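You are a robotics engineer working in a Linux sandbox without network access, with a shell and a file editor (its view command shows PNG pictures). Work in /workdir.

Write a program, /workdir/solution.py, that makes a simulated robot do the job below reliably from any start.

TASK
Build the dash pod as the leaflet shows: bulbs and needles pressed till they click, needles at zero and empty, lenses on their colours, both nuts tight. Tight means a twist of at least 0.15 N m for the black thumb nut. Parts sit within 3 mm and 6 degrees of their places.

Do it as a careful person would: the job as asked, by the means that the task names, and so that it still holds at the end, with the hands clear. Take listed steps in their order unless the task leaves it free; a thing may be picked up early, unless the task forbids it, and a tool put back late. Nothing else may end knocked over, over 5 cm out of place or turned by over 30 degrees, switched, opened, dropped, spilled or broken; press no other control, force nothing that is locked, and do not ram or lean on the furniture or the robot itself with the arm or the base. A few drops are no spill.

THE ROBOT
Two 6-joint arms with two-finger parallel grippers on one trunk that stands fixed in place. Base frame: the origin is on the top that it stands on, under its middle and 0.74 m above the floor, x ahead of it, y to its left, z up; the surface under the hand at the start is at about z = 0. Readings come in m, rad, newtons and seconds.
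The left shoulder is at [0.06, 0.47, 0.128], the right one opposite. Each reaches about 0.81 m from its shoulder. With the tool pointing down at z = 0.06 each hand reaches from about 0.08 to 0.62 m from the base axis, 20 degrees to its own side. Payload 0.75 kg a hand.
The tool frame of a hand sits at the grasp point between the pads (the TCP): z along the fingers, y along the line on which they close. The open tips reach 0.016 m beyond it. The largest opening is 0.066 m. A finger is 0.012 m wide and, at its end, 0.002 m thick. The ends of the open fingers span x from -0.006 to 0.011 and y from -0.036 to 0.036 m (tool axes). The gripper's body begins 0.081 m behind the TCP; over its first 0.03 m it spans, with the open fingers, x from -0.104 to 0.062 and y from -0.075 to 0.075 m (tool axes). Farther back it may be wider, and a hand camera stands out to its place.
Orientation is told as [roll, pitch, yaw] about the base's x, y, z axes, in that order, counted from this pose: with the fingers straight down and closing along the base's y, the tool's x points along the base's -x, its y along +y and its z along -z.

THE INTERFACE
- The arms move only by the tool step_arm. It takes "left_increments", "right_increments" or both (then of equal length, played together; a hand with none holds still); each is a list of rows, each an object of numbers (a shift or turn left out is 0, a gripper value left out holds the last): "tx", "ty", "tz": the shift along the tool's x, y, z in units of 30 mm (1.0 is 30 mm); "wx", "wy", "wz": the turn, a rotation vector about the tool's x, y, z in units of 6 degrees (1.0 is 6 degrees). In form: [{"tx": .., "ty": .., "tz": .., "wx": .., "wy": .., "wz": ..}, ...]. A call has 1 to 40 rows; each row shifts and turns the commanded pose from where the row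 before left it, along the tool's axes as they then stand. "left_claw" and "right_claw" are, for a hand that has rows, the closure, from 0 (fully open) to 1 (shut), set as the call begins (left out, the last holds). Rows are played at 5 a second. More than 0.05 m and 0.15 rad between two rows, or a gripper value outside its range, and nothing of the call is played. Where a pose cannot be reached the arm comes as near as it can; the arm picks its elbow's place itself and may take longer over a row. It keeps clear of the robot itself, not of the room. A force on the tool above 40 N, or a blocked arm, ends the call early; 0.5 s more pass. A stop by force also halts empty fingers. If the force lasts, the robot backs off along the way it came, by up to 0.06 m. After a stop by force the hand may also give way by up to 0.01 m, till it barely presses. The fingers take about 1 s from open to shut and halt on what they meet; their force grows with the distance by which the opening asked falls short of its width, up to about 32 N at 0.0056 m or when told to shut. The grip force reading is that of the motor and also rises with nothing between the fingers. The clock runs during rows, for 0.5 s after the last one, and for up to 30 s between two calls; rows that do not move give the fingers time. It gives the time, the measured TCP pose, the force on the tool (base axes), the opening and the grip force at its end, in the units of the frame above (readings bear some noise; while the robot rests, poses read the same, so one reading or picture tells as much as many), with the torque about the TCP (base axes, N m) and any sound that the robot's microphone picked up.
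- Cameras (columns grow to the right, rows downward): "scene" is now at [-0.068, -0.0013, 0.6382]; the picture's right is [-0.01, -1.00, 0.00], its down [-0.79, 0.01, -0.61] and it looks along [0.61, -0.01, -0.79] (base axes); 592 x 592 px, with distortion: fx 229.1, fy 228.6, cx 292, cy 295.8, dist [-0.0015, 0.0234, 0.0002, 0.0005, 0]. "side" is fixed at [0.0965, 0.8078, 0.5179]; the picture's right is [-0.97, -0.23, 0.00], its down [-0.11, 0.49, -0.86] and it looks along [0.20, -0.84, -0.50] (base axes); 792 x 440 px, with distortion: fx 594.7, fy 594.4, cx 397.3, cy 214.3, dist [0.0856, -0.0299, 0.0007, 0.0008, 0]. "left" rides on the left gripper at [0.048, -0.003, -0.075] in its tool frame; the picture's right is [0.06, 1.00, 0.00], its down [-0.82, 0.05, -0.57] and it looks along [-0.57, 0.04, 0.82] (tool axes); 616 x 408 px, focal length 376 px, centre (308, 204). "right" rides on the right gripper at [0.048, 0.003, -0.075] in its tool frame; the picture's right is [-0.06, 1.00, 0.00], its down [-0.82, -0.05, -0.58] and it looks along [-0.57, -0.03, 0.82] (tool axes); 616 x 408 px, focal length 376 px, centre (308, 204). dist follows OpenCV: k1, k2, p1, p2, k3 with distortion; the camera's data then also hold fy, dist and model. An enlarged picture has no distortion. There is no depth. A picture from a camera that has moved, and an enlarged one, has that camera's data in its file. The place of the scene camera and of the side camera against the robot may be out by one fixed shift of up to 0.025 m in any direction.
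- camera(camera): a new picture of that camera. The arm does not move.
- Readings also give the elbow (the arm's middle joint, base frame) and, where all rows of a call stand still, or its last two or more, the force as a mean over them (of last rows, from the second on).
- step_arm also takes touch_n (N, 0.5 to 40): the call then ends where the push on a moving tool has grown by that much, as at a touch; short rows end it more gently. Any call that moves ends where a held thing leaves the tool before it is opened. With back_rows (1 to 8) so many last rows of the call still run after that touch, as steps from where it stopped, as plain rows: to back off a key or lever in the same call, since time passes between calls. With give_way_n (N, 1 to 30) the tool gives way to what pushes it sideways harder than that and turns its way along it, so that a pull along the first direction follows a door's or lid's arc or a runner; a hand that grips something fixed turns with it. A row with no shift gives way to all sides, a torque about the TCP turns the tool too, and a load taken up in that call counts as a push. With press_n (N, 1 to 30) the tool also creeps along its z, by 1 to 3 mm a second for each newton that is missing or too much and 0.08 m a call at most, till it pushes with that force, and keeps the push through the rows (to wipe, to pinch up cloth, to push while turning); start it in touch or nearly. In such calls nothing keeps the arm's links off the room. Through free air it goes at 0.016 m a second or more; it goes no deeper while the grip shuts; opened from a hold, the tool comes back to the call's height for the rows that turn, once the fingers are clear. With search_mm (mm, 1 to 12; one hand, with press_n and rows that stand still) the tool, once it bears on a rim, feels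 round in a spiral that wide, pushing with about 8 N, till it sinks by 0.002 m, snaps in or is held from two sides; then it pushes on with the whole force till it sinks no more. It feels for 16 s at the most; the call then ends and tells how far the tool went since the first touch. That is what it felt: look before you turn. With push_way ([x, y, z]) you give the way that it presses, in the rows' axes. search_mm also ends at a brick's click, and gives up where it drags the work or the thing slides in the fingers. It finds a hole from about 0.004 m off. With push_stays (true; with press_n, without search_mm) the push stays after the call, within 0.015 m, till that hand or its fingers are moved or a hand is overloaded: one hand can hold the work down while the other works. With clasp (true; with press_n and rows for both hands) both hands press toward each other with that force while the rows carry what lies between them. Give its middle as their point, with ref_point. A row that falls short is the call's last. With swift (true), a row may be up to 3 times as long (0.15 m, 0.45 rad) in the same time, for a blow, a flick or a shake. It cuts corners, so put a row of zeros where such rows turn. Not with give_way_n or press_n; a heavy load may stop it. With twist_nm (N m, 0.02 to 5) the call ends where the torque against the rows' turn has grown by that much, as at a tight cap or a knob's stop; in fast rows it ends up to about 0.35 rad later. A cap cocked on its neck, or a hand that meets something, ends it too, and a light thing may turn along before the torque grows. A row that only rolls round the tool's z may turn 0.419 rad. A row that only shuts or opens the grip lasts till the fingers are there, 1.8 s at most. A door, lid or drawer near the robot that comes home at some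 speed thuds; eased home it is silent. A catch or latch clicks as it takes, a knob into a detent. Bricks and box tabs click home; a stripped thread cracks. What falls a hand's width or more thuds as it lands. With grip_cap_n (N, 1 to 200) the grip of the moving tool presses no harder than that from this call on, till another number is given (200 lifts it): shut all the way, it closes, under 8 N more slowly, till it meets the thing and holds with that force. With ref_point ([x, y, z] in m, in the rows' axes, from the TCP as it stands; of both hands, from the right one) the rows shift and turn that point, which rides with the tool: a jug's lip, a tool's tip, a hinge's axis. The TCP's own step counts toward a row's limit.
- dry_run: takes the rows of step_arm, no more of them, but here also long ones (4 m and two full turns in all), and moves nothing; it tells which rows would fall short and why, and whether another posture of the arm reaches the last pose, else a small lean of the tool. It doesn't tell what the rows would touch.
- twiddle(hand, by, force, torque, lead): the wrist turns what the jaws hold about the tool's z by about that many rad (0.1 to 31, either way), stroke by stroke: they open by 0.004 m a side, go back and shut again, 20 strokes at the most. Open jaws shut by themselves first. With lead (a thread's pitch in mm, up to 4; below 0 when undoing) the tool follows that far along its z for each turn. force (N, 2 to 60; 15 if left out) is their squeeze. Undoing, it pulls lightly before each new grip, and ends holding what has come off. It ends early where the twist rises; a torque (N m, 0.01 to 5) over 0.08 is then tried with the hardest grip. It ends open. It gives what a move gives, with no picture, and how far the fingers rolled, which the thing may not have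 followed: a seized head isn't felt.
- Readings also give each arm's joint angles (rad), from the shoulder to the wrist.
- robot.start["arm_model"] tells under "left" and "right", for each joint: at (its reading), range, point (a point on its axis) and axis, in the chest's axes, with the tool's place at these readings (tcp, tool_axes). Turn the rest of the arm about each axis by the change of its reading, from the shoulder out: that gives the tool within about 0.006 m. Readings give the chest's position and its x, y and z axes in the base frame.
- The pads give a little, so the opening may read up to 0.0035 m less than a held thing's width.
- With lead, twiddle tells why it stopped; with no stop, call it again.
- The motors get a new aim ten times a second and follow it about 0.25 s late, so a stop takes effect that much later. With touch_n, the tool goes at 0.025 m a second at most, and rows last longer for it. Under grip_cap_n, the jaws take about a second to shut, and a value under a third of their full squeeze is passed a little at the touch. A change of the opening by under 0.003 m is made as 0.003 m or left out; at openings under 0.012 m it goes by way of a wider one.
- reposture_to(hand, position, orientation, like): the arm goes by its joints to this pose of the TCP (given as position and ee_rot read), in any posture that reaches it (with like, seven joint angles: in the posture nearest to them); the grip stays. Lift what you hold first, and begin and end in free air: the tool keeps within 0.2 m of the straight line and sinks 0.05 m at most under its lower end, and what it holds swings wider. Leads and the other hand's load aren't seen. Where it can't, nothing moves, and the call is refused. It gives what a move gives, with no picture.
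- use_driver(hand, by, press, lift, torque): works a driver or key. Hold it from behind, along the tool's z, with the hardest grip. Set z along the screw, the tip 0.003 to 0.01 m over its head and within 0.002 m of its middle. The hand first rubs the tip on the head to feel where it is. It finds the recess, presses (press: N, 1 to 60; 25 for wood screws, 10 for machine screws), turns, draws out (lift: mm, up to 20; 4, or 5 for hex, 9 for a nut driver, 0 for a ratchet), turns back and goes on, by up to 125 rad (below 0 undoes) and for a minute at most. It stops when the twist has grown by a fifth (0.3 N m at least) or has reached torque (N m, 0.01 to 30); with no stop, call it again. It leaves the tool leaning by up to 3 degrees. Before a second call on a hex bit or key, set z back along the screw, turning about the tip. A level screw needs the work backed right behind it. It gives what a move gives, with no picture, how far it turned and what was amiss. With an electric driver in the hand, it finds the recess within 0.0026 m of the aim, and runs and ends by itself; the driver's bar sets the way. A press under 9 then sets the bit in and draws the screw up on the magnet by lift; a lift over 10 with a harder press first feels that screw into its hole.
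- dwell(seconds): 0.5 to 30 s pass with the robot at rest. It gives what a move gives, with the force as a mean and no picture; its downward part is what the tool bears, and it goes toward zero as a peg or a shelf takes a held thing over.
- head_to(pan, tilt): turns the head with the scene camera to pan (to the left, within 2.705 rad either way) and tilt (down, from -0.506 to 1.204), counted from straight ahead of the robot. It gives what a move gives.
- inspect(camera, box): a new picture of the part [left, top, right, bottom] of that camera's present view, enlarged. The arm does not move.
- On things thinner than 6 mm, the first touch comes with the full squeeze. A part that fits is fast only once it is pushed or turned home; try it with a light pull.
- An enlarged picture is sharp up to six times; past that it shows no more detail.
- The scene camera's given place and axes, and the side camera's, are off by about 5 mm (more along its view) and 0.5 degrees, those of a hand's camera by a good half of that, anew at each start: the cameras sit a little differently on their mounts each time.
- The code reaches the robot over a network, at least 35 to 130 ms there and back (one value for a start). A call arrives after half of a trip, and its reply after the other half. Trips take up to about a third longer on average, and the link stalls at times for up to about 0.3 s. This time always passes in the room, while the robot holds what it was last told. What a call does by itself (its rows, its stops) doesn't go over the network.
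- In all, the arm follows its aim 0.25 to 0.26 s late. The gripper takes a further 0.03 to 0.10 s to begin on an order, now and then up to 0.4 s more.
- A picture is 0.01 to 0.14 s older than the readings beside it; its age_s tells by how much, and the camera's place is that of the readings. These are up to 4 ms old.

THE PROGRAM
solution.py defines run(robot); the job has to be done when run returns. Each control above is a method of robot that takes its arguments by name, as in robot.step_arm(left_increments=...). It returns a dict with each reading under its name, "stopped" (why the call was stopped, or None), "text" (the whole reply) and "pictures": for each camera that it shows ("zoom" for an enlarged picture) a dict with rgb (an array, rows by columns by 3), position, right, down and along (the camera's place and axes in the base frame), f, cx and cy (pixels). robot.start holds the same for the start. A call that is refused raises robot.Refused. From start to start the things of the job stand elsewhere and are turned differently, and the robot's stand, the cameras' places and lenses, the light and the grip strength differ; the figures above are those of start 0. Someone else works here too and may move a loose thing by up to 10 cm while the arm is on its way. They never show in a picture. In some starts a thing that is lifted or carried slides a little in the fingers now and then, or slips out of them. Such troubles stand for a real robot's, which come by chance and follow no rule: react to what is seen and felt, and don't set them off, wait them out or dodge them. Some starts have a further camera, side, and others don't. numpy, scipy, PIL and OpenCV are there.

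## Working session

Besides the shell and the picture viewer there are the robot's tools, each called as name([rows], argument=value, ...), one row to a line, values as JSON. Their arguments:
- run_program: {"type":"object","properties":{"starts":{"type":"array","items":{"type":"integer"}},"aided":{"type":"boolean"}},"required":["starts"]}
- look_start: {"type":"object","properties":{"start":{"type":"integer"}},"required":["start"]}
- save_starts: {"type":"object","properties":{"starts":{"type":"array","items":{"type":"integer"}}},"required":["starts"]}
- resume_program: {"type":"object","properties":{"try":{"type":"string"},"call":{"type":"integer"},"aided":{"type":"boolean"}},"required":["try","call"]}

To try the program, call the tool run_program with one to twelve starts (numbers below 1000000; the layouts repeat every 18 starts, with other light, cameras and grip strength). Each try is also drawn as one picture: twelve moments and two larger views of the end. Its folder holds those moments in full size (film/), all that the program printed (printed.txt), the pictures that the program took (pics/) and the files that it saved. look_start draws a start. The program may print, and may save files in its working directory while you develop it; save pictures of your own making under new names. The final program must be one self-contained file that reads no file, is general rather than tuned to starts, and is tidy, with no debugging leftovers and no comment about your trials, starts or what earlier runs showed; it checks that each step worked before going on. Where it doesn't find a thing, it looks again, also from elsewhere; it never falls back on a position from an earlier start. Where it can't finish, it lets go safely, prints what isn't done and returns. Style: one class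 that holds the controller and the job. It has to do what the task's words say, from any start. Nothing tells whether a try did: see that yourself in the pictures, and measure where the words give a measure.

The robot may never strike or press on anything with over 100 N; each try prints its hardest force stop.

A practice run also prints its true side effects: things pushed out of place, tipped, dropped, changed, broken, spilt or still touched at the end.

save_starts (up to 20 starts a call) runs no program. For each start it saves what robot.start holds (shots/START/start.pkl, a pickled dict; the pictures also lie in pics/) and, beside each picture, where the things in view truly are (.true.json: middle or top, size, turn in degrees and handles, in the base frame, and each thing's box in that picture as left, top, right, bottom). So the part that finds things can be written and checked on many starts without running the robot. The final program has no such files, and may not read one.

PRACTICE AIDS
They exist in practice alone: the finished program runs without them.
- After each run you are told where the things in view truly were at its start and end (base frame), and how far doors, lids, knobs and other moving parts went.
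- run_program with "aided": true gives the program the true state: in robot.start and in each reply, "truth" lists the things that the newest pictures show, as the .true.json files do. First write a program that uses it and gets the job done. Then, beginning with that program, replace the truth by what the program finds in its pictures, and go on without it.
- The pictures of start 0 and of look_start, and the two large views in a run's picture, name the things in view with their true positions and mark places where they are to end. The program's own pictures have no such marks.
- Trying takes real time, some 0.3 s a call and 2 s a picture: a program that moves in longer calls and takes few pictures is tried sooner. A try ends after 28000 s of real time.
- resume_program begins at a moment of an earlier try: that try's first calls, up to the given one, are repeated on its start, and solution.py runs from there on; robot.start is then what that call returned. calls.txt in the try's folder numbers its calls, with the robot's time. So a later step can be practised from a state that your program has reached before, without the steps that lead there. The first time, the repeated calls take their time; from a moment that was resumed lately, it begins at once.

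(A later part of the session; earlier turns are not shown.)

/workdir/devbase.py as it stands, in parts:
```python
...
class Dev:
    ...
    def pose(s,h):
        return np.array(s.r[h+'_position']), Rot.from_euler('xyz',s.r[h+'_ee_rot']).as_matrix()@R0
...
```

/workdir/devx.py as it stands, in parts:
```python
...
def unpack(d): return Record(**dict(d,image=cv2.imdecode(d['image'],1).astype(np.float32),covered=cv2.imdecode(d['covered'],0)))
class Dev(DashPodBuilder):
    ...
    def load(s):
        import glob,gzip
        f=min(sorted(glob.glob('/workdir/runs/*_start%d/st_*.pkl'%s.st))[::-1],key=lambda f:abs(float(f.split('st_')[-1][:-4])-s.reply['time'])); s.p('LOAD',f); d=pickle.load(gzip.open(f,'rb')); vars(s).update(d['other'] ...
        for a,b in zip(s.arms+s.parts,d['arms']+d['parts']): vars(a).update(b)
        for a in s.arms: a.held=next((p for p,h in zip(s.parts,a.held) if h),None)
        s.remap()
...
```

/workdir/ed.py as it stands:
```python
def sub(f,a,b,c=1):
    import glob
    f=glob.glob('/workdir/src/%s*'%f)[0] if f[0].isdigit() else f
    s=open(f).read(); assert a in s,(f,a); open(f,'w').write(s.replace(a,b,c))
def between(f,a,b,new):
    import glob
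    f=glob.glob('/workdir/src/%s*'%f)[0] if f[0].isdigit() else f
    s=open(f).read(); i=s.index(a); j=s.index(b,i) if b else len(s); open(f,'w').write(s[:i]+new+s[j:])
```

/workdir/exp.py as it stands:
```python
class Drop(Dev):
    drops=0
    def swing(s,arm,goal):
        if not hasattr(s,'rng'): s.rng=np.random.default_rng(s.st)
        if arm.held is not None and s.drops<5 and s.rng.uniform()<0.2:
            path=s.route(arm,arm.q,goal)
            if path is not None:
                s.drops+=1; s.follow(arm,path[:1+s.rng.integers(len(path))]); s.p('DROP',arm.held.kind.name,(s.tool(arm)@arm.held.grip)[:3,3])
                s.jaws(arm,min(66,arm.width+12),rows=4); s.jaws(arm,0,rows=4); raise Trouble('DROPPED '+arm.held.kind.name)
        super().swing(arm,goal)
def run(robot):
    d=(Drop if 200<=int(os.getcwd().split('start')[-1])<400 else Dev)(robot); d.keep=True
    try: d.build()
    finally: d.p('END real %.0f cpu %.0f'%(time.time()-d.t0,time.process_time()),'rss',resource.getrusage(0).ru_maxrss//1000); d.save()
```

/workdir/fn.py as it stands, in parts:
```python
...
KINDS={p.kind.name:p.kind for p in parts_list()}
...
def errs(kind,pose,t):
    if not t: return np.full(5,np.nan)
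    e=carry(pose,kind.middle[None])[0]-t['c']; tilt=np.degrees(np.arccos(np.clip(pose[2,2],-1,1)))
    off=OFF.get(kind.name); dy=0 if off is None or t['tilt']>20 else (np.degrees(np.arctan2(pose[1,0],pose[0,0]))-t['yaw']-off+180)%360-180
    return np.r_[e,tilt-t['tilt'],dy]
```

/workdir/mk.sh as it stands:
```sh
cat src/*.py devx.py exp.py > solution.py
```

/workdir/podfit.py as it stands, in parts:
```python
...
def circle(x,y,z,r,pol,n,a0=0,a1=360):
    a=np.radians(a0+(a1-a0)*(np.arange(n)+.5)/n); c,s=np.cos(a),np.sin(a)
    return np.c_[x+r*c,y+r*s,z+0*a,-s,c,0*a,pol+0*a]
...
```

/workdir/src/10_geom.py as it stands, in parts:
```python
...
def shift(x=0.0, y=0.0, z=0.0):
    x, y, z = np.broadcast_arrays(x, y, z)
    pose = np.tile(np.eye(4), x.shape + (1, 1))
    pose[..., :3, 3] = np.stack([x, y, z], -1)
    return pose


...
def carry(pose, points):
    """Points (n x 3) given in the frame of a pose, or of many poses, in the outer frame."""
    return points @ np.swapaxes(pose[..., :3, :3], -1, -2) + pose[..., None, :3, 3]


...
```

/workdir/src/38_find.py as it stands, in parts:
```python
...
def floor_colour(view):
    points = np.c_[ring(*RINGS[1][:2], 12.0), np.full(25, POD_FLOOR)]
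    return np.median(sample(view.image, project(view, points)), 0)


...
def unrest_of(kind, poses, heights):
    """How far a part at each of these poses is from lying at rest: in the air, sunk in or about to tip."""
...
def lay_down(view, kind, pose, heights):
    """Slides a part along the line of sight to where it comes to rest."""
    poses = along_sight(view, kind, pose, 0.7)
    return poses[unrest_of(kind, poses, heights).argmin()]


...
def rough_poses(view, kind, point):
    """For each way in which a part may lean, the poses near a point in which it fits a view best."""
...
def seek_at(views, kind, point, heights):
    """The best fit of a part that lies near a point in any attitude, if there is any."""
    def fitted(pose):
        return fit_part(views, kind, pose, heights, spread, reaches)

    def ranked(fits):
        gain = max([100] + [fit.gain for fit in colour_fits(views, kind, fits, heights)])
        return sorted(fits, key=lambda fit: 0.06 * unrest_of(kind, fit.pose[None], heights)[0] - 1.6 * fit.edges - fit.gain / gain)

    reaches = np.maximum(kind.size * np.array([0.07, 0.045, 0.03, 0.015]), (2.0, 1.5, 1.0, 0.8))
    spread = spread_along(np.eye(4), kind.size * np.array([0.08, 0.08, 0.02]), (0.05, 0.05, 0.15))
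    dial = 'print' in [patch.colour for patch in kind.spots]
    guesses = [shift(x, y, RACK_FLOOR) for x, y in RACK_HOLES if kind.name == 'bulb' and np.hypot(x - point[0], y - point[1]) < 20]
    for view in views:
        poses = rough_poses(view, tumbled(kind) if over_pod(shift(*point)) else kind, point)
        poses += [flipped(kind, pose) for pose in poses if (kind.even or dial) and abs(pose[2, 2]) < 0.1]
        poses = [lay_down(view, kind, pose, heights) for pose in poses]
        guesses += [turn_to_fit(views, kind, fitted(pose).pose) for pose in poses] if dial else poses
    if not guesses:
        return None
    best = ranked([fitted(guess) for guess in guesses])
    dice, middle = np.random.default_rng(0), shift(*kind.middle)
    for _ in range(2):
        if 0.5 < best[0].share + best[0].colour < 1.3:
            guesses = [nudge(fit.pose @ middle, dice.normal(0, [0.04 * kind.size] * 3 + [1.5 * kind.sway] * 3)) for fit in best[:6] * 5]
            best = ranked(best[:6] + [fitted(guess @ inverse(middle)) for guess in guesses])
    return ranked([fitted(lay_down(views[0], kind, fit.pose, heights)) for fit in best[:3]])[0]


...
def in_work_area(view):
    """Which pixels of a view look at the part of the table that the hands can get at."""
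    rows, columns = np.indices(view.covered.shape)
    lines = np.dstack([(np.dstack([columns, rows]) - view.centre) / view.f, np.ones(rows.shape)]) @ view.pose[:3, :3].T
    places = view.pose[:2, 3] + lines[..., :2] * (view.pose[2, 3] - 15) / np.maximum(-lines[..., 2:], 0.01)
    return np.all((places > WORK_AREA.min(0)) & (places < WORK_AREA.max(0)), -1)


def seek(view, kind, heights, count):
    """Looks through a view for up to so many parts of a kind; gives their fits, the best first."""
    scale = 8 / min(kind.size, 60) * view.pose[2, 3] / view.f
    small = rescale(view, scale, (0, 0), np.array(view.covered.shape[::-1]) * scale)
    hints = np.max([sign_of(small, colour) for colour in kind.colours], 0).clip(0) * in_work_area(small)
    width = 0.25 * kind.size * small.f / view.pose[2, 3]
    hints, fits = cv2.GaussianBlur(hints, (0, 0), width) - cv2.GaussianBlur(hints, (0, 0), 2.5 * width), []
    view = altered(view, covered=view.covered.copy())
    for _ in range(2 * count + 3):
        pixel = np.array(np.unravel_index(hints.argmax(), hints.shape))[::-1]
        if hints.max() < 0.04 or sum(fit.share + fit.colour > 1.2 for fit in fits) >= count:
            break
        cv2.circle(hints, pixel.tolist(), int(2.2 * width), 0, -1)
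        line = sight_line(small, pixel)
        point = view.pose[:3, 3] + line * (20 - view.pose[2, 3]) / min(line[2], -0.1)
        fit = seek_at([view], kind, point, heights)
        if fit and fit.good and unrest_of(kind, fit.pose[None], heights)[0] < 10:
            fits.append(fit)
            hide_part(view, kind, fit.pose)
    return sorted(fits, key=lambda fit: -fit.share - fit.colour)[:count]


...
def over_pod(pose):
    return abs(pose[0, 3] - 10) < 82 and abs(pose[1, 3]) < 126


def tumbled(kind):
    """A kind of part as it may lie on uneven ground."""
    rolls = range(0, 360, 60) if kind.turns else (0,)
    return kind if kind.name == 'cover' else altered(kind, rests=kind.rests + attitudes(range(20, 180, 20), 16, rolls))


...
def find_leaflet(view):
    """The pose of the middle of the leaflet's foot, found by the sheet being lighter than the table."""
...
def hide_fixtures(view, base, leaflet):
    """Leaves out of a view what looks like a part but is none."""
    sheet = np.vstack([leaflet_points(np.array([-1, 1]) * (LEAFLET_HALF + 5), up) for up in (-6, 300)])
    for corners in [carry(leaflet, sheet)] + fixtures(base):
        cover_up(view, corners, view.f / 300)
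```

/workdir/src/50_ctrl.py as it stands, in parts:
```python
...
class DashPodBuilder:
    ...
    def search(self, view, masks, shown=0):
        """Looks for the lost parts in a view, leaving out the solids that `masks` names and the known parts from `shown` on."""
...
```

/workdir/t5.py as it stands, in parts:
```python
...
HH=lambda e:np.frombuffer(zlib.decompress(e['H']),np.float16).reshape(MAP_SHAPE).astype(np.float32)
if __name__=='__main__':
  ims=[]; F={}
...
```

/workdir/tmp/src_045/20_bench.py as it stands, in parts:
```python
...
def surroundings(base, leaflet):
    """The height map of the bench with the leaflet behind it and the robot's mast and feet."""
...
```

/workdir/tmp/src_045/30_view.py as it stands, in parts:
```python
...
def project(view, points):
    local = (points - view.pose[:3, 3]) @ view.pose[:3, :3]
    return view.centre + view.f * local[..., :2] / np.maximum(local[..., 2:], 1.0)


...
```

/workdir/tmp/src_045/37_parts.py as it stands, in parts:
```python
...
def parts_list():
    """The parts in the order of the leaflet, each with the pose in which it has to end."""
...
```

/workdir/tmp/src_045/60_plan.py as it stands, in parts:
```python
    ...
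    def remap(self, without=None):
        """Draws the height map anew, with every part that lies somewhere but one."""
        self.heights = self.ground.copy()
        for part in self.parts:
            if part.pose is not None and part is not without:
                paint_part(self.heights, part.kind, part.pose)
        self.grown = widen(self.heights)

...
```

```bash
cd /workdir; diff tmp/src_045/38_find.py src/38_find.py | grep -v "^>" | head -90; ls pano | head -50; cat fd.py pn.py fn.py | head -90; sed -n 80,100p src/20_bench.py
```

```text
87,88c87
<     gaps = skin[..., 2] - height_at(heights, skin)
<     least = gaps.min(1, keepdims=True)
---
90,91c89,90
<     tipping = -np.where((gaps < least + 1.5)[..., None], spread, -kind.size).max(1).min(1)
<     return np.abs(least[:, 0]) + 0.3 * np.clip(tipping, 0, 12)
---
94,95c93,94
< def lay_down(view, kind, pose, heights):
<     """Slides a part along the line of sight to where it comes to rest."""
---
98c97,102
<     poses = shift(*np.outer(line / line[2], np.arange(4, 60 + kind.middle[2] * 2, 0.7) - middle[2])) @ pose
---
101a106,112
123c134
<     layers, blank = grain(piece), Record(**dict(vars(piece), covered=0 * piece.covered))
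---
157c168
<         fit.good = fit.share > 0.35 and fit.share + fit.colour > 0.85
---
185c196,202
<     lowered, guesses = cv2.erode(heights, np.ones((3, 3), np.uint8)), []
---
187a205,206
189,195c208,215
<         poses = rough_poses(view, kind, point)
<         poses += [flipped(kind, pose) for pose in poses if kind.even and abs(pose[2, 2]) < 0.1]
<         poses = [lay_down(view, kind, pose, lowered) for pose in poses]
<         if 'print' in [patch.colour for patch in kind.spots]:
<             poses = [turn_to_fit(views, kind, fit_part(views, kind, pose, heights, spread, reaches).pose) for pose in poses]
<         guesses += poses
<     guesses += [shift(x, y, RACK_FLOOR) for x, y in RACK_HOLES if kind.name == 'bulb' and np.hypot(x - point[0], y - point[1]) < 20]
---
197,201c217,234
<         fits = colour_fits(views, kind, [fit_part(views, kind, guess, heights, spread, reaches) for guess in guesses], heights)
<         gain = max([100] + [fit.gain for fit in fits])
<         fits.sort(key=lambda fit: 0.06 * unrest_of(kind, fit.pose[None], lowered)[0] - 1.6 * fit.edges - fit.gain / gain)
<         guesses = [lay_down(views[0], kind, fit.pose, lowered) for fit in fits[:3]]
<     return fits[0] if fits else None
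---
224c257
<     view = Record(**dict(vars(view), covered=view.covered.copy()))
---
233c266
<         if fit and fit.good:
---
238a272,294
257,260c313,315
< def hide_pod(view, kind, open_pod):
<     """Leaves the pod and its label out of a view, or only what has the colour of a kind of part in it."""
<     solids = [prism(box(-59, 78, -113, 113), BOARD_TOP, WALL_TOP)] * (not open_pod)
<     solids += [prism(box(-132, -112, -61, 61), BOARD_TOP, BOARD_TOP + 0.5)] * (not open_pod or 'white' in kind.colours)
---
263,265c318,323
<     solids += [turned([(8, POD_FLOOR), (8, SOCKET_TOP)], *place) for place in SOCKETS if 'black' in kind.colours]
<     for corners in solids:
<         cover_up(view, corners, 1)
---
18.pkl
19.pkl
21.pkl
23.pkl
28.pkl
29.pkl
30.pkl
31.pkl
35.pkl
import pn
from pn import *
import sys
K={p.kind.name:p.kind for p in parts_list()}
for a in sys.argv[1:]:
    s,n,i=a.split(','); s=int(s); n=next(x for x in K if x.startswith(n)); k=K[n]
    v,tr,b=pano(s); v.white=floor_colour(v); L=find_leaflet(v); H=surroundings(b,L); hide_fixtures(v,b,L); r=[r for r in ref(s) if r[0]==n][int(i)]; M=shift(*k.middle)
    c=(r[1]@M)[:3,3]; print(a,c,r[2:]); J=pn.judge
    def j(*x):
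        f=J(*x)
        for g,q in zip(x[2],f): print('   lean %.0f->%.0f'%(np.degrees(np.arccos(g[2,2])),np.degrees(np.arccos(q.pose[2,2]))),gap(r[1]@M,q.pose@M)[:3],'share %.2f col %.2f score %.2f unrest %.1f'%(q.share,q.colour,q.score,unrest_of(k,q.pose[None],cv2.erode(H,np.ones((3,3))))[0]))
        return f
    pn.judge=j; f=seek_at(v,k,c,H); pn.judge=J
import glob,pickle
exec(''.join(open(f).read() for f in sorted(glob.glob('/workdir/src/*.py')))+open('/workdir/devx.py').read())
from mont import mont
def pano(s):
    d=pickle.load(open('/workdir/pano/%d.pkl'%s,'rb')); v=Record(**d['view']); v.covered|=cv2.dilate(np.uint8(v.image.max(2)==0),np.ones((9,9),np.uint8)); v.image=v.image.astype(np.float32); return v,d['truth'],d['base']
STARTS=sorted(int(f.split('/')[-1][:-4]) for f in glob.glob('/workdir/pano/*.pkl'))
NAME={'dash bulb':'bulb','black thumb nut':'nut','dash pod cover':'cover'}
def nm(t): return NAME.get(t['name'],t['name'].replace(' lamp',''))
def ground_point(v,px,z):
    r=v.pose[:3,:3]@np.r_[(np.array(px)-v.centre)/v.f,1]; return v.pose[:3,3]+r*(z-v.pose[2,3])/r[2]
def ref(s):
    f='/workdir/tmp/ref%d.pkl'%s
    if os.path.exists(f): return pickle.load(open(f,'rb'))
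    v,tr,b=pano(s); out=[]; K={p.kind.name:p for p in parts_list()}
    for t in tr:
        p=K[nm(t)]; k=p.kind; R=frame(p.seat[:3,:3],(0,0,0))
        if not t['tilt']:
            c=carry(R,np.vstack([q.corners for q in k.pieces]))
            P=shift(*t['c'])@spin('z',np.radians(t['yaw']+90))@shift(*-(c.min(0)+c.max(0))/2)@R
        else:
            o=[]
            for az in range(0,360,20) if t['tilt']<178 else [0]:
              for yaw in ([0] if k.round else [az2-az for az2 in (t['yaw']+90+np.degrees(np.arctan2(R[1,0],R[0,0])),)] if t['tilt']<60 else range(0,360,10)):
                P=shift(*t['c'])@spin('z',np.radians(az))@spin('y',np.radians(t['tilt']))@spin('z',np.radians(yaw))@shift(*-k.middle)
                o.append(fit_part([v],k,P,BENCH_HEIGHTS,spread_along(np.eye(4),(2,2,.5),(.03,.03,.2)),(3,2,1.5,1))[::-1])
            P=max(o,key=lambda a:a[0])[1]
        P,sh=fit_part([v],k,P,BENCH_HEIGHTS,spread_along(np.eye(4),(1,1,.3),(.01,.01,.03)),(1.5,1,.8))
        out.append((k.name,P,sh,t['tilt']))
    pickle.dump(out,open(f,'wb')); return out
import sys,pickle,zlib,time
exec(open('/workdir/solution.py').read())
KINDS={p.kind.name:p.kind for p in parts_list()}
def entries(run,st):
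    for e in pickle.load(open('/workdir/runs/%s_start%d/log.pkl'%(run,st),'rb')):
        if e['kind']=='fit':
            yield Record(**dict(e,st=st,kind=KINDS[e['name']],views=[unpack(v) for v in e['views']],H=np.frombuffer(zlib.decompress(e['H']),np.float16).reshape(MAP_SHAPE).astype(np.float32)))
OFF={'short needle':160,'long needle':225,'fuel gauge':0,'speedometer':180,'cover':90}
def errs(kind,pose,t):
    if not t: return np.full(5,np.nan)
    e=carry(pose,kind.middle[None])[0]-t['c']; tilt=np.degrees(np.arccos(np.clip(pose[2,2],-1,1)))
    off=OFF.get(kind.name); dy=0 if off is None or t['tilt']>20 else (np.degrees(np.arctan2(pose[1,0],pose[0,0]))-t['yaw']-off+180)%360-180
    return np.r_[e,tilt-t['tilt'],dy]
    return heights[cell[..., 0], cell[..., 1]]


def bench_heights():
    heights = np.zeros(MAP_SHAPE, np.float32)
    shapes = [(box(-139, 139, -349, 349), BOARD_TOP), (box(-112, -88, 133, 317), 19.8), (box(-70, 88, -30, 30), 19.8),
              (box(-16, 35, -123, 123), 19.8), (box(-58, 77, -112, 112), 19.8),
              (pod_outline(0.4), WALL_TOP), (pod_outline(3.6), POD_FLOOR)]
    for x, y, radius, _ in RINGS:
        shapes += [(ring(x, y, radius + 2.9, 48), 33.0), (ring(x, y, radius, 48), POD_FLOOR)]
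    for x, y in SOCKETS:
        shapes += [(ring(x, y, 7.0), 33.25), (ring(x, y, 4.6), POD_FLOOR)]
    shapes += [(ring(x, y, 4.6), RACK_FLOOR) for x, y in RACK_HOLES]
    for x, y in STUDS:
        shapes += [(ring(x, y, 9.0), WALL_TOP), (ring(x, y, 4.0), STUD_TOP)]
    for outline, top in shapes:
        paint(heights, outline, top)
    return heights


def foot_edges(side):
```

```bash
cd /workdir; cat > t7.py <<'EOF'
from fn import *
import glob
NAME={'dash bulb':'bulb','black thumb nut':'nut','dash pod cover':'cover'}
def nm(t): return NAME.get(t['name'],t['name'].replace(' lamp',''))
files=sys.argv[1:] or sorted(glob.glob('pano/*.pkl'))
for f in files:
    d=pickle.load(open(f,'rb')); t0=time.time()
    if 'packed' in d: v=unpack(d['packed'])
    else:
        v=Record(**d['view']); v.covered|=cv2.dilate(np.uint8(v.image.max(2)==0),np.ones((9,9),np.uint8)); v.image=v.image.astype(np.float32); v.white=floor_colour(v)
    s=DashPodBuilder.__new__(DashPodBuilder); s.arms=[Record(base=d['base'],held=None)]*2; s.parts=parts_list(); s.leaflet=find_leaflet(v); s.ground=surroundings(d['base'],s.leaflet); s.remap()
    F={}; s.note=lambda tag,part,view,fit:F.__setitem__(id(part),fit)
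    s.search(v,whole_pod); out=[]
    for p in s.parts:
        if p.pose is None: out.append(p.kind.name+' LOST'); continue
        c=carry(p.pose,p.kind.middle[None])[0]; t=min((t for t in d['truth'] if nm(t)==p.kind.name),key=lambda t:np.linalg.norm(t['c']-c)); t['tilt']=t['tilt'] or 0
        e=errs(p.kind,p.pose,t)
        if np.linalg.norm(e[:3])>4 or abs(e[3])>12 or abs(e[4])>10: out.append('%s %s at %s s%.2f c%.2f'%(p.kind.name,e.round(),c.round(),F[id(p)].share,F[id(p)].colour))
    print(f,'%.0fs'%(time.time()-t0),out,flush=True)
EOF
(python t7.py pano/18.pkl pano/19.pkl pano/21.pkl pano/23.pkl pano/28.pkl > tmp/o1 2>&1 &  python t7.py pano/29.pkl pano/30.pkl pano/31.pkl pano/35.pkl > tmp/o2 2>&1; wait); cat tmp/o1 tmp/o2
cat > t.py <<'EOF'
from ed import *
sub('38',"    return ranked([fitted(lay_down(views[0], kind, fit.pose, heights)) for fit in best[:3]])[0]","    return ranked(best[:1] + [fitted(lay_down(views[0], kind, fit.pose, heights)) for fit in best[:3]])[0]")
EOF
python t.py; sh mk.sh
(python t7.py pano/18.pkl pano/19.pkl pano/21.pkl pano/23.pkl pano/28.pkl > tmp/o1 2>&1 &  python t7.py pano/29.pkl pano/30.pkl pano/31.pkl pano/35.pkl > tmp/o2 2>&1; wait); echo; cat tmp/o1 tmp/o2
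```

```text
pano/18.pkl 27s ['bulb [ 3.  1.  5. 48.  0.] at [-97. 226.  30.] s0.67 c0.68']
pano/19.pkl 21s []
pano/21.pkl 24s ['bulb [ 2.  2.  5. 49.  0.] at [-98. 187.  30.] s0.69 c0.65']
pano/23.pkl 22s ['bulb [-3. -4.  7.  0.  0.] at [-104.  319.   25.] s0.65 c0.52', 'long needle [125. 508. -11. 162.  98.] at [ -4. 380.   6.] s0.43 c0.81', 'cover LOST']
pano/28.pkl 19s []
pano/29.pkl 21s []
pano/30.pkl 35s ['bulb [-135. -171.   37.   11.    0.] at [-263.   31.   55.] s0.46 c0.76', 'bulb [-3. -2.  7.  2.  0.] at [-103.  183.   32.] s0.65 c0.52']
pano/31.pkl 29s ['bulb [ 2.  1.  6. 48.  0.] at [-98. 266.  31.] s0.70 c0.50', 'bulb [-3. -2.  7.  1.  0.] at [-103.  223.   32.] s0.78 c0.27']
pano/35.pkl 27s ['bulb [-106.  -71.   36.    7.    0.] at [-243.   53.   54.] s0.41 c0.84']

pano/18.pkl 23s ['bulb [ 3.  1.  5. 48.  0.] at [-97. 226.  30.] s0.67 c0.68']
pano/19.pkl 19s []
pano/21.pkl 22s ['bulb [ 2.  2.  5. 49.  0.] at [-98. 187.  30.] s0.69 c0.65']
pano/23.pkl 23s ['cover LOST']
pano/28.pkl 18s []
pano/29.pkl 22s []
pano/30.pkl 38s ['bulb [-135. -171.   37.   11.    0.] at [-263.   31.   55.] s0.46 c0.76']
pano/31.pkl 28s ['bulb [ 2.  1.  6. 48.  0.] at [-98. 266.  31.] s0.70 c0.50']
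pano/35.pkl 20s []
```

```bash
cd /workdir; cat > t8.py <<'EOF'
import fn
from fn import *
def load(f):
    d=pickle.load(open(f,'rb'))
    v=Record(**d['view']); v.covered|=cv2.dilate(np.uint8(v.image.max(2)==0),np.ones((9,9),np.uint8)); v.image=v.image.astype(np.float32); v.white=floor_colour(v)
    L=find_leaflet(v); return d,v,surroundings(d['base'],L),L
NAME={'dash bulb':'bulb','black thumb nut':'nut','dash pod cover':'cover'}
def nm(t): return NAME.get(t['name'],t['name'].replace(' lamp',''))
if __name__=='__main__':
  for st,name,c in ((18,'bulb',(-100,225,25)),(31,'bulb',(-100,265,25)),(23,'cover',(0,-300,30)),(30,'bulb',None)):
    d,v,H,L=load('pano/%d.pkl'%st); k=KINDS[name]; hide_fixtures(v,d['base'],L)
    ts=[t for t in d['truth'] if nm(t)==name]
    if c: ts=[min(ts,key=lambda t:np.linalg.norm(t['c']-c))]
    for t in ts:
        t['tilt']=t['tilt'] or 0
        print(st,name,t['c'],t['tilt']); CF=fn.colour_fits; log=[]
        def cf(views,kind,fits,heights):
            r=CF(views,kind,fits,heights); log.append(list(r)); return r
        fn.colour_fits=cf; f=seek_at([v],k,t['c'],H); fn.colour_fits=CF
        for q in ([f] if c is None else sorted(log[0],key=lambda q:-q.share)[:3]+log[-1]): print('   ',errs(k,q.pose,t).round(1),'s%.2f c%.2f seen %.0f edges %.2f gain %.0f unrest %.1f'%(q.share,q.colour,q.seen,q.edges,q.gain,unrest_of(k,q.pose[None],H)[0]),q.good,q is f)
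EOF
python t8.py
```

```text
18 bulb [-100.  225.   25.] 0
    [0.1 0.  0.  0.9 0. ] s0.67 c0.45 seen 84 edges 0.23 gain 1101 unrest 0.1 True False
    [0.1 0.  0.  0.9 0. ] s0.67 c0.45 seen 84 edges 0.23 gain 1101 unrest 0.1 True False
    [ 2.7  2.8  4.2 54.8  0. ] s0.56 c0.55 seen 89 edges 0.15 gain 1208 unrest 2.5 True False
    [ 0.6  0.3 -0.9  3.2  0. ] s0.76 c0.45 seen 84 edges 0.32 gain 1107 unrest 1.2 True True
    [-3.7 -2.7  7.   3.2  0. ] s0.65 c0.40 seen 96 edges 0.25 gain 1017 unrest 0.0 True False
    [-3.7 -2.7  7.   2.3  0. ] s0.68 c0.40 seen 95 edges 0.28 gain 1021 unrest 0.0 True False
    [-3.8 -2.7  7.   0.7  0. ] s0.61 c0.41 seen 95 edges 0.21 gain 1021 unrest 0.0 True False
31 bulb [-100.  265.   25.] 0
    [0.1 0.  0.  0.7 0. ] s0.71 c0.30 seen 85 edges 0.28 gain 880 unrest 0.1 True False
    [0.1 0.  0.  0.7 0. ] s0.71 c0.30 seen 85 edges 0.28 gain 880 unrest 0.1 True False
    [ 2.8  2.7  4.2 54.8  0. ] s0.63 c0.39 seen 89 edges 0.22 gain 1036 unrest 2.5 True False
    [ 1.2  0.8  4.7 35.   0. ] s0.86 c0.73 seen 88 edges 0.42 gain 1474 unrest 2.9 True False
    [ 0.2  0.1  6.3 35.   0. ] s0.85 c0.74 seen 88 edges 0.42 gain 1482 unrest 1.1 True True
    [ 0.1  0.   6.3 32.3  0. ] s0.85 c0.73 seen 87 edges 0.41 gain 1470 unrest 1.2 True False
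    [-3.6 -2.6  7.   0.7  0. ] s0.67 c0.26 seen 95 edges 0.27 gain 773 unrest 0.0 True False
23 cover [  98. -316.   32.] 6
    [ 0.8 -0.1 -1.2  0.6  0.1] s0.70 c0.78 seen 1426 edges 0.30 gain 654 unrest 10.5 True False
    [ 0.6 -0.1 -0.9  0.6  0.1] s0.69 c0.76 seen 1421 edges 0.29 gain 645 unrest 10.3 True False
    [ 0.8 -0.1 -1.2  0.6  0.1] s0.70 c0.78 seen 1426 edges 0.30 gain 654 unrest 10.5 True False
    [ 0.4  0.1 -0.7  0.7  0.1] s0.70 c0.76 seen 1422 edges 0.30 gain 646 unrest 10.1 True False
    [ 0.4  0.1 -0.7  0.7  0.1] s0.70 c0.76 seen 1422 edges 0.30 gain 646 unrest 10.1 True True
30 bulb [-88. 358.   6.] 90
    [-0.2 -0.6  0.1 -0.2  0. ] s0.86 c0.75 seen 86 edges 0.32 gain 2452 unrest 0.2 True True
30 bulb [-100.  265.   25.] 0
    [0.1 0.1 0.  0.3 0. ] s0.69 c0.48 seen 85 edges 0.26 gain 1293 unrest 0.0 True True
30 bulb [-128.  202.   18.] 90
    [-0.1 -0.1  0.  -0.9  0. ] s0.80 c0.86 seen 123 edges 0.40 gain 2356 unrest 0.1 True True
30 bulb [-100.  185.   25.] 0
    [0.2 0.1 0.  0.2 0. ] s0.65 c0.54 seen 84 edges 0.22 gain 1246 unrest 0.0 True True
30 bulb [-72. 155.  18.] 90
    [ 0.1  0.2 -0.  -0.1  0. ] s0.84 c0.85 seen 106 edges 0.44 gain 2225 unrest 0.1 True True
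```

```bash
cd /workdir; cat > t.py <<'EOF'
from ed import *
sub('38',"        poses = rough_poses(view, tumbled(kind) if over_pod(shift(*point)) else kind, point)","        poses = rough_poses(view, tumbled(kind) if uneven else kind, point)")
sub('38',"    dial = 'print' in [patch.colour for patch in kind.spots]","    dial, uneven = 'print' in [patch.colour for patch in kind.spots], over_pod(shift(*point))")
sub('38',"        if 0.5 < best[0].share + best[0].colour < 1.3:","        if uneven and 0.5 < best[0].share + best[0].colour < 1.3:")
sub('38',"unrest_of(kind, fit.pose[None], heights)[0] < 10:","unrest_of(kind, fit.pose[None], heights)[0] < 6 + 0.15 * kind.size:")
EOF
python t.py; sh mk.sh
(python t7.py pano/18.pkl pano/19.pkl pano/21.pkl pano/23.pkl pano/28.pkl > tmp/o1 2>&1 &  python t7.py pano/29.pkl pano/30.pkl pano/31.pkl pano/35.pkl > tmp/o2 2>&1; wait); echo; cat tmp/o1 tmp/o2
cat > t9.py <<'EOF'
from t8 import *
d,v,H,L=load('pano/30.pkl'); hide_fixtures(v,d['base'],L); im=v.image[:,:,::-1].copy(); im[v.covered>0]*=0.5; im[~in_work_area(v)]*=(1,.7,.7)
cv2.circle(im,project(v,np.array([-263,31,55.])).astype(int).tolist(),40,(0,0,255),2)
cv2.imwrite('tmp/a.png',cv2.resize(im.astype(np.uint8),None,fx=.45,fy=.45,interpolation=cv2.INTER_AREA))
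EOF
python t9.py; sed -n 100,130p src/20_bench.py; grep -n WORK_AREA src/20_bench.py
```

```text
pano/18.pkl 21s []
pano/19.pkl 18s []
pano/21.pkl 20s []
pano/23.pkl 25s []
pano/28.pkl 19s []
pano/29.pkl 17s []
pano/30.pkl 20s []
pano/31.pkl 23s []
pano/35.pkl 14s []
def foot_edges(side):
    """Where a foot of the robot stands out against the table for its head, in the base frame."""
    line = np.array([(102, 44, 8), (102, -44, 8), (41, -105, 4), (-42, -105, 0), (-89, -58, 0)]) + (60, 470, 0)
    return edge_points(line * (1.0, side, 1.0), None, side, 4)


def fixtures(base):
    """The corners of the robot's feet, shoulders and mast."""
    shapes = [(ring(0, 0, 56), 48), (ring(-10, 0, 40), 150)]
    for y in (470, -470):
        shapes += [(ring(60, y, 117, 8, np.pi / 8, 17 * np.pi / 8), 11), (ring(60, y, 72), 170)]
    return [carry(base, prism(outline, 0, top)) for outline, top in shapes]


def surroundings(base, leaflet):
    """The height map of the bench with the leaflet behind it and the robot's mast and feet."""
    heights = BENCH_HEIGHTS.copy()
    for x in range(-4, 170, 4):
        outline = np.c_[box(x, 220, -LEAFLET_HALF - 4, LEAFLET_HALF + 4), np.zeros(5)]
        paint(heights, carry(leaflet, outline)[:, :2], min(LEAFLET_SLOPE * (x + 8), 300))
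    for corners in fixtures(base):
        paint(heights, cv2.convexHull(np.float32(corners[:, :2]))[:, 0], corners[:, 2].max())
    return heights


BENCH_EDGES, BENCH_HEIGHTS = bench_edges(), bench_heights()


50:WORK_AREA = box(-270, 250, -510, 510)
```

View /workdir/tmp/a.png

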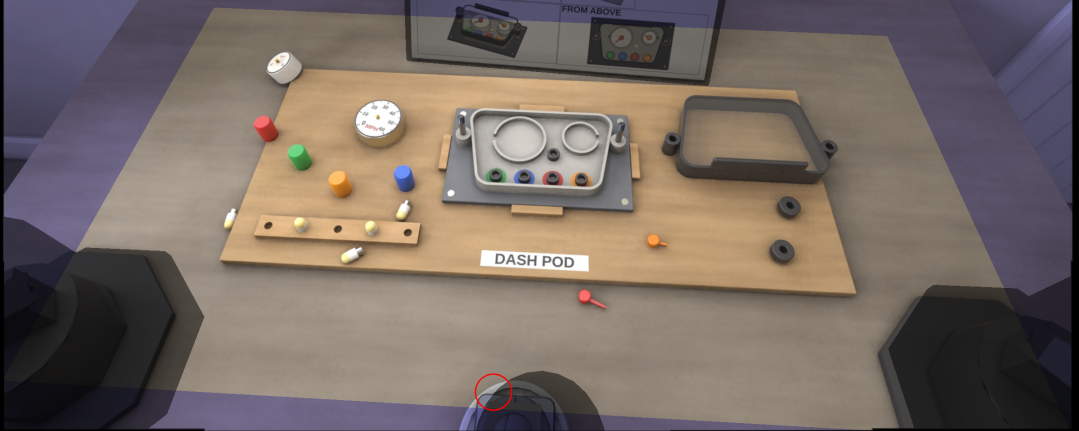

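```bash
cd /workdir; for s in 117 120 121 122 123 205 207; do echo "== $s"; grep -v "look\|settle\|found\|slide\|twist" runs/046_start$s/log.txt | grep -B5 "TROUBLE the bulb \(has\|sits\|is not in\)" | sed 's/  */ /g; s/\[ /[/g; s/ \]/]/g; s/ yaw [^ ]*//' | cut -c1-150; done
```

```text
== 117
194 grip #24 bulb s0.59 l0.59 c0.40 [0, 39] moved [0.1 0. -0. -0. 0.4 -0.] at [-24.8 -49.8 39.6] err [3.2 0.2 5.8] tilt 0/20 BAD
198 peck [-3.43 -0.03 -12.12 0.69 0.81 -0.41] [-3.5 0.36 -1.8] [0. 0. 0.] [1.6 1.2 14.3]
200 grip #25 bulb s0.62 l0.62 c0.43 [0, 39] moved [0.3 0. -0.1 -0. 0.9 -0.] at [-24.1 -49.6 39.1] err [4. 0.5 5.3] tilt 1/28 BAD
204 peck [-1.73 -1.43 -8.59 0.38 0.59 -0.45] [-4.5 0.35 -1.8] [-1.39 -0.16 0.] [0.6 1.1 12.5]
206 grip #26 bulb s0.95 l0.95 c0.83 [0, 39] moved [-0.3 -0.1 0.5 -0.1 15. 0.1] at [-31.3 -49.7 40.3] err [4.9 0.3 5.] tilt 15/42 BAD
206 TROUBLE the bulb has slid in the hand
== 120
200 grip #23 bulb s0.61 l0.61 c0.68 [0, 38] moved [-0.1 0. 0. -0. 0.9 0.] at [-28.9 -49.9 40.5] err [2.3 0.1 6.7] tilt 1/1 BAD
205 peck [-1.94 0.15 -7.47 0.5 0.43 -0.25] [-2.12 0.48 0.58] [0. 0. 0.] [3.7 -10.9 11.5]
207 grip #24 bulb s0.54 l0.54 c0.67 [0, 38] moved [-0.1 0. 0. -0. 0.8 -0.] at [-28. -50.4 40.6] err [2.2 -0.4 6.8] tilt 1/1 BAD
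211 peck [-0.85 1.14 -12.89 0.73 0.57 -0.42] [-2.9 0.54 0.58] [0. 0. 0.] [2.2 -4. 15.1]
214 grip #25 bulb s0.70 l0.70 c0.68 [0, 41] moved [-0.4 0.1 -0. -0.2 13.1 0.4] at [-33. -49.2 41.] err [1.8 -0.1 5.9] tilt 13/9 BAD
214 TROUBLE the bulb has slid in the hand
--
380 grip #70 bulb s0.53 l0.89 c0.77 [37, 39] moved [-0. -0. -0. -0.5 0.8 0.] at [-26.4 -50.8 40.6] err [3.8 2.3 2.8] tilt 1/39 BAD
384 peck [-4.97 -2.37 -8.72 0.56 -0.44 -0.18] [1.65 1.39 0.] [1.34 0.4 0.] [-2. 6.9 8.7]
386 grip #71 bulb s0.45 l0.72 c0.79 [36, 40] moved [0.1 0.1 -0. -0.2 0.4 -0.] at [-25.3 -50.3 42.] err [3.7 2.8 3.2] tilt 1/40 BAD
391 peck [0.19 1.26 -5.27 0.51 -0.39 0.13] [0.65 0.6 0.] [0.34 -1.15 0.] [1.9 -1.4 7.]
393 grip #72 bulb s0.80 l0.92 c0.72 [22, 40] moved [0.5 0.3 -0.8 4.1 -6.9 0.3] at [-23.4 -50.2 40.6] err [4.1 3. 2.7] tilt 8/39 BAD
393 TROUBLE the bulb has slid in the hand
== 121
543 grip #147 bulb s0.82 l0.82 c0.77 [0, 24] moved [0. -0. -0. 0.2 0.2 -0.] at [-27.2 -50.5 41.9] err [-0.2 -0.5 5.1] tilt 0/2 BAD
547 peck [-0.23 0.01 -6.69 0.4 0.45 -0.18] [-0.51 0.72 0.] [-1.36 0.33 0.] [1.9 -2.3 7.6]
549 grip #148 bulb s0.87 l0.87 c0.74 [0, 25] moved [0.1 -0.1 -0. 0.3 0.3 0.] at [-28.4 -49.6 40.1] err [-0.3 0.4 5.3] tilt 0/3 BAD
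553 peck [-1. 1.03 -6.29 0.5 0.3 0.11] [-1.15 0.86 0.] [1.36 -0.33 0.] [0.6 -4.2 10.9]
556 grip #149 bulb s0.93 l0.93 c0.43 [0, 42] moved [0.8 -0.6 -0.2 -13.9 -13.8 -0.3] at [-24.4 -53.5 43.9] err [1.7 -1.6 5.4] tilt 20/1 BAD
556 TROUBLE the bulb has slid in the hand
== 122
179 grip #22 bulb s0.93 l0.93 c0.86 [0, 36] moved [-0. 0. -0. -0.1 -0.1 -0.] at [-28.3 -51.3 42.2] err [-3.3 1.7 6.4] tilt 0/41 BAD
183 peck [-1.62 0.36 -8.07 0.43 0.46 0.02] [-0.36 0.36 0.] [0. 0. 0.] [-0.4 0. 9.5]
185 grip #23 bulb s0.93 l0.93 c0.83 [0, 36] moved [0. 0. -0. -0.1 -0.1 0.] at [-28.7 -50. 40.4] err [-3.7 2. 6.6] tilt 0/41 BAD
189 peck [-0.42 -0.09 -7.41 0.29 0.18 -0.] [-1.01 0.5 0.] [0. 0. 0.] [-2.1 -0.4 10.2]
191 grip #24 bulb s0.78 l0.78 c0.84 [0, 65] moved [3.5 -1.9 -1. -23. -39.2 -0.1] at [-17.1 -56.3 42.7] err [-0.6 0.2 4.3] tilt 45/46 BAD
191 TROUBLE the bulb has slid in the hand
--
620 pushed 3 [0.19 -1.18 2.79 -0.04 -0.31 0.1] w 10.0 F [0.1 -2.1 13.4]
621 pushed 7 [0.35 -0.81 2.72 -0.14 -0.34 -0.06] w 10.0 F [-2.3 2.7 14.7]
623 pushed 11 [0.03 -0.48 1.99 -0.09 -0.27 -0.35] w 10.3 F [0.5 -0.6 18.2]
624 grip #135 bulb s0.61 l0.61 c0.87 [0, 30] moved [0. 0. 0. -0.1 -0.2 -0.] at [6.1 -17.3 29.2] err [-5. 1.7 0.4] tilt 1/46 BAD
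637 seat #136 bulb s0.43 l0.41 c-0.75 [105, 70] moved [0.1 0. 0.5 -0.4 0.1 -0.1] at [6.1 -17. 27.5] err [0.1 1. 0.7] tilt 0/81
637 TROUBLE the bulb is not in its seat
== 123
449 refit #72 bulb s0.83 l0.86 c0.82 [211, 121] moved [0.2 0.1 -0.4 -0. 0.6 -0.2] at [-119.5 96.7 17.6] err [0.4 0.4 -0.4] tilt 90/90
453 refit #73 bulb s0.77 l0.77 c0.72 [210, 111] moved [-0. 0. -0. 0.1 -0.2 -0.2] at [-119.5 96.7 17.5] err [0.4 0.4 -0.5] tilt 90/90
458 closed [0.11 0.22 -0.22 0.04 0.08 0.16] w 10.1 F [0.52 0.26 3.42]
460 grip #74 bulb s0.73 l0.88 c0.66 [145, 39] moved [-0.3 -0. -0.1 0.1 -0.3 -0.] at [-119.8 97.4 46.6] err [0.1 0.2 -0.3] tilt 89/90
466 grip #75 bulb s0.84 l0.84 c0.88 [0, 39] moved [1.6 -0. 0.8 -0. -14. 0.2] at [-22.7 -15.9 57.2] err [1.3 0.2 1.] tilt 14/1
466 TROUBLE the bulb has slid in the hand
--
526 refit #92 bulb s0.83 l0.83 c0.88 [0, 156] moved [0.1 0. 0. -0. 0.1 -0.3] at [-81.8 57.5 18.] err [0. -0.2 -0.] tilt 90/90
534 closed [-0.53 0.28 -0.61 -0.16 -0.28 -0.36] w 10.1 F [0.39 1.49 3.38]
536 grip #93 bulb s0.85 l0.85 c0.87 [0, 105] moved [0.3 0. 0.1 0. -0. 0.] at [-81.1 58.2 47.6] err [-0.3 -0.3 -0.4] tilt 90/90
544 grip #94 bulb s0.42 l0.42 c-0.32 [0, 106] moved [0. 0. 0.1 -0. -0.1 -0.] at [-27.5 -17.6 57.4] err [-0.5 -0.5 0.6] tilt 0/0
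549 grip #95 bulb s0.32 l0.32 c-0.16 [0, 104] moved [-0. -0. -0.1 -0. 0.3 -0.] at [-26.9 -17.4 42.3] err [-0.8 -0.4 0.5] tilt 0/0
549 TROUBLE the bulb sits askew in the hand
== 205
264 peck [-7.18 -0.37 -2.75 0.33 0.49 0.02] [-0.54 1.45 -1.44] [4.07 -1.03 0.] [2.3 -3.2 4.2]
266 pushed 3 [3.31 0.34 2.39 -0.18 -0.26 0.08] w 9.7 F [-0.4 3.8 6.8]
268 pushed 7 [3.35 0.37 2.22 -0.16 -0.48 0.04] w 9.7 F [3.3 -8.4 14.5]
269 pushed 11 [3.36 0.43 2.14 -0.14 -0.48 -0.1] w 9.7 F [2.3 -5.3 16.9]
271 grip #34 bulb s1.00 l1.00 c0.85 [0, 24] moved [3.6 -0.9 -0.6 1. 4. 0.] at [-20.2 -52.4 28.9] err [-4.5 1.5 4.1] tilt 4/45 BAD
271 TROUBLE the bulb has not gone into its seat
--
470 grasp bulb right lean 0 cost 4.6 
488 refit #108 bulb s0.66 l0.66 c0.78 [5, 94] moved [-0.1 -0.2 -0.3 3.5 -5.7 0.3] at [-92.3 149.6 20.7] err [0.8 0.6 5.] tilt 41/0 BAD
493 refit #109 bulb s0.68 l0.68 c0.83 [0, 90] moved [2.1 1.8 -0.9 109.3 71. -116.6] at [-88.9 153.3 22.2] err [2.9 2.4 4.1] tilt 56/0 BAD
502 closed [-1.05 1.06 0.03 0.1 0.03 0.01] w 10.3 F [-0.11 1.43 2.8]
506 grip #110 bulb s0.22 l0.22 c-0.39 [0, 49] moved [0. -0.1 -0.4 0.5 -0.6 0.1] at [-90.5 155.3 52.8] err [3.4 3.3 2.5] tilt 56/7 BAD
506 TROUBLE the bulb sits askew in the hand
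--
646 grasp bulb right lean 0 cost -95.7 
678 refit #169 bulb s0.67 l0.74 c0.85 [110, 92] moved [1.1 0.2 -1. -0.6 -7.2 -1.6] at [-55.3 86.2 19.8] err [2.9 0. 4.2] tilt 46/0 BAD
682 refit #170 bulb s0.51 l0.51 c0.66 [0, 100] moved [0.5 -0. -0.5 0. -4.1 -0.2] at [-54.2 86.1 20.] err [3.4 -0. 3.7] tilt 51/0 BAD
701 closed [0.39 0.2 -0.91 0.09 -0.06 0.14] w 10.1 F [-0.15 2.62 2.8]
704 grip #171 bulb s0.22 l0.22 c-0.36 [0, 48] moved [-0.1 0. -0.7 0. -1.6 -0.] at [-53.9 86.8 49.5] err [3.5 0.6 3.] tilt 52/2 BAD
704 TROUBLE the bulb sits askew in the hand
== 207
249 peck [-5.85 -1.24 -3.25 -0. 0.25 -0.54] [-1.48 0.3 0.69] [4.18 -0.39 0.] [-0.8 5.2 2.7]
252 pushed 3 [3.47 -0.15 1.34 -0.24 -0.43 0.16] w 10.0 F [0.7 -7.1 12.6]
253 pushed 7 [3.48 -0.14 1.43 -0.23 -0.51 0.05] w 10.0 F [2. -3.5 12.1]
255 pushed 11 [3.54 -0.1 1.45 -0.44 -0.5 -0.09] w 10.0 F [1.6 -0.5 16.]
256 grip #34 bulb s0.83 l0.83 c0.85 [0, 26] moved [3.6 0. -0.4 -0. 5. 0.1] at [-20.8 -52.1 27.8] err [-5.8 -0. 4.] tilt 5/47 BAD
256 TROUBLE the bulb has not gone into its seat
--
338 peck [0.55 0.29 -1.34 0.21 0.06 0.08] [0. 0. 0.] [0. 0. 0.] [-1.8 -3.8 3.6]
339 pushed 3 [-0.3 0.12 1.25 -0.03 0.11 -0.05] w 10.0 F [-6.3 -8.6 7.9]
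341 pushed 7 [-0.24 0.38 0.98 0.45 0.22 -0.31] w 10.0 F [5. 4.2 17.6]
342 pushed 11 [-0.34 0.46 0.89 0.45 0.22 -0.3] w 10.0 F [0.8 -0.7 20.1]
343 grip #57 bulb s0.47 l0.32 c0.13 [34, 63] moved [0. 0. 0. -0.1 0.3 0.] at [-27.3 -50.7 28.4] err [-0.1 0.3 0.6] tilt 1/0
343 TROUBLE the bulb sits askew in the hand
--
903 peck [-0.58 -0.05 -4.48 -0.11 0.17 0.06] [-0.22 0.14 -1.6] [0. 0. 0.] [0.6 -1.6 2.5]
906 pushed 3 [0.31 0.07 1.65 -0.05 0.19 0.03] w 10.2 F [2. -1.5 3.9]
908 pushed 7 [0.3 0.08 1.37 -0.09 0.21 0.09] w 10.2 F [0.1 -0.5 8.6]
909 pushed 11 [0.33 -0.25 1.22 -0.18 0.21 -0.13] w 10.2 F [-0.4 -2.8 15.6]
910 grip #133 bulb s0.28 l0.28 c-0.40 [0, 56] moved [-0. 0. -0.1 -0.1 -0.4 0.] at [-26.8 50.9 28.3] err [0.1 -0.2 0.5] tilt 0/1
910 TROUBLE the bulb sits askew in the hand
```

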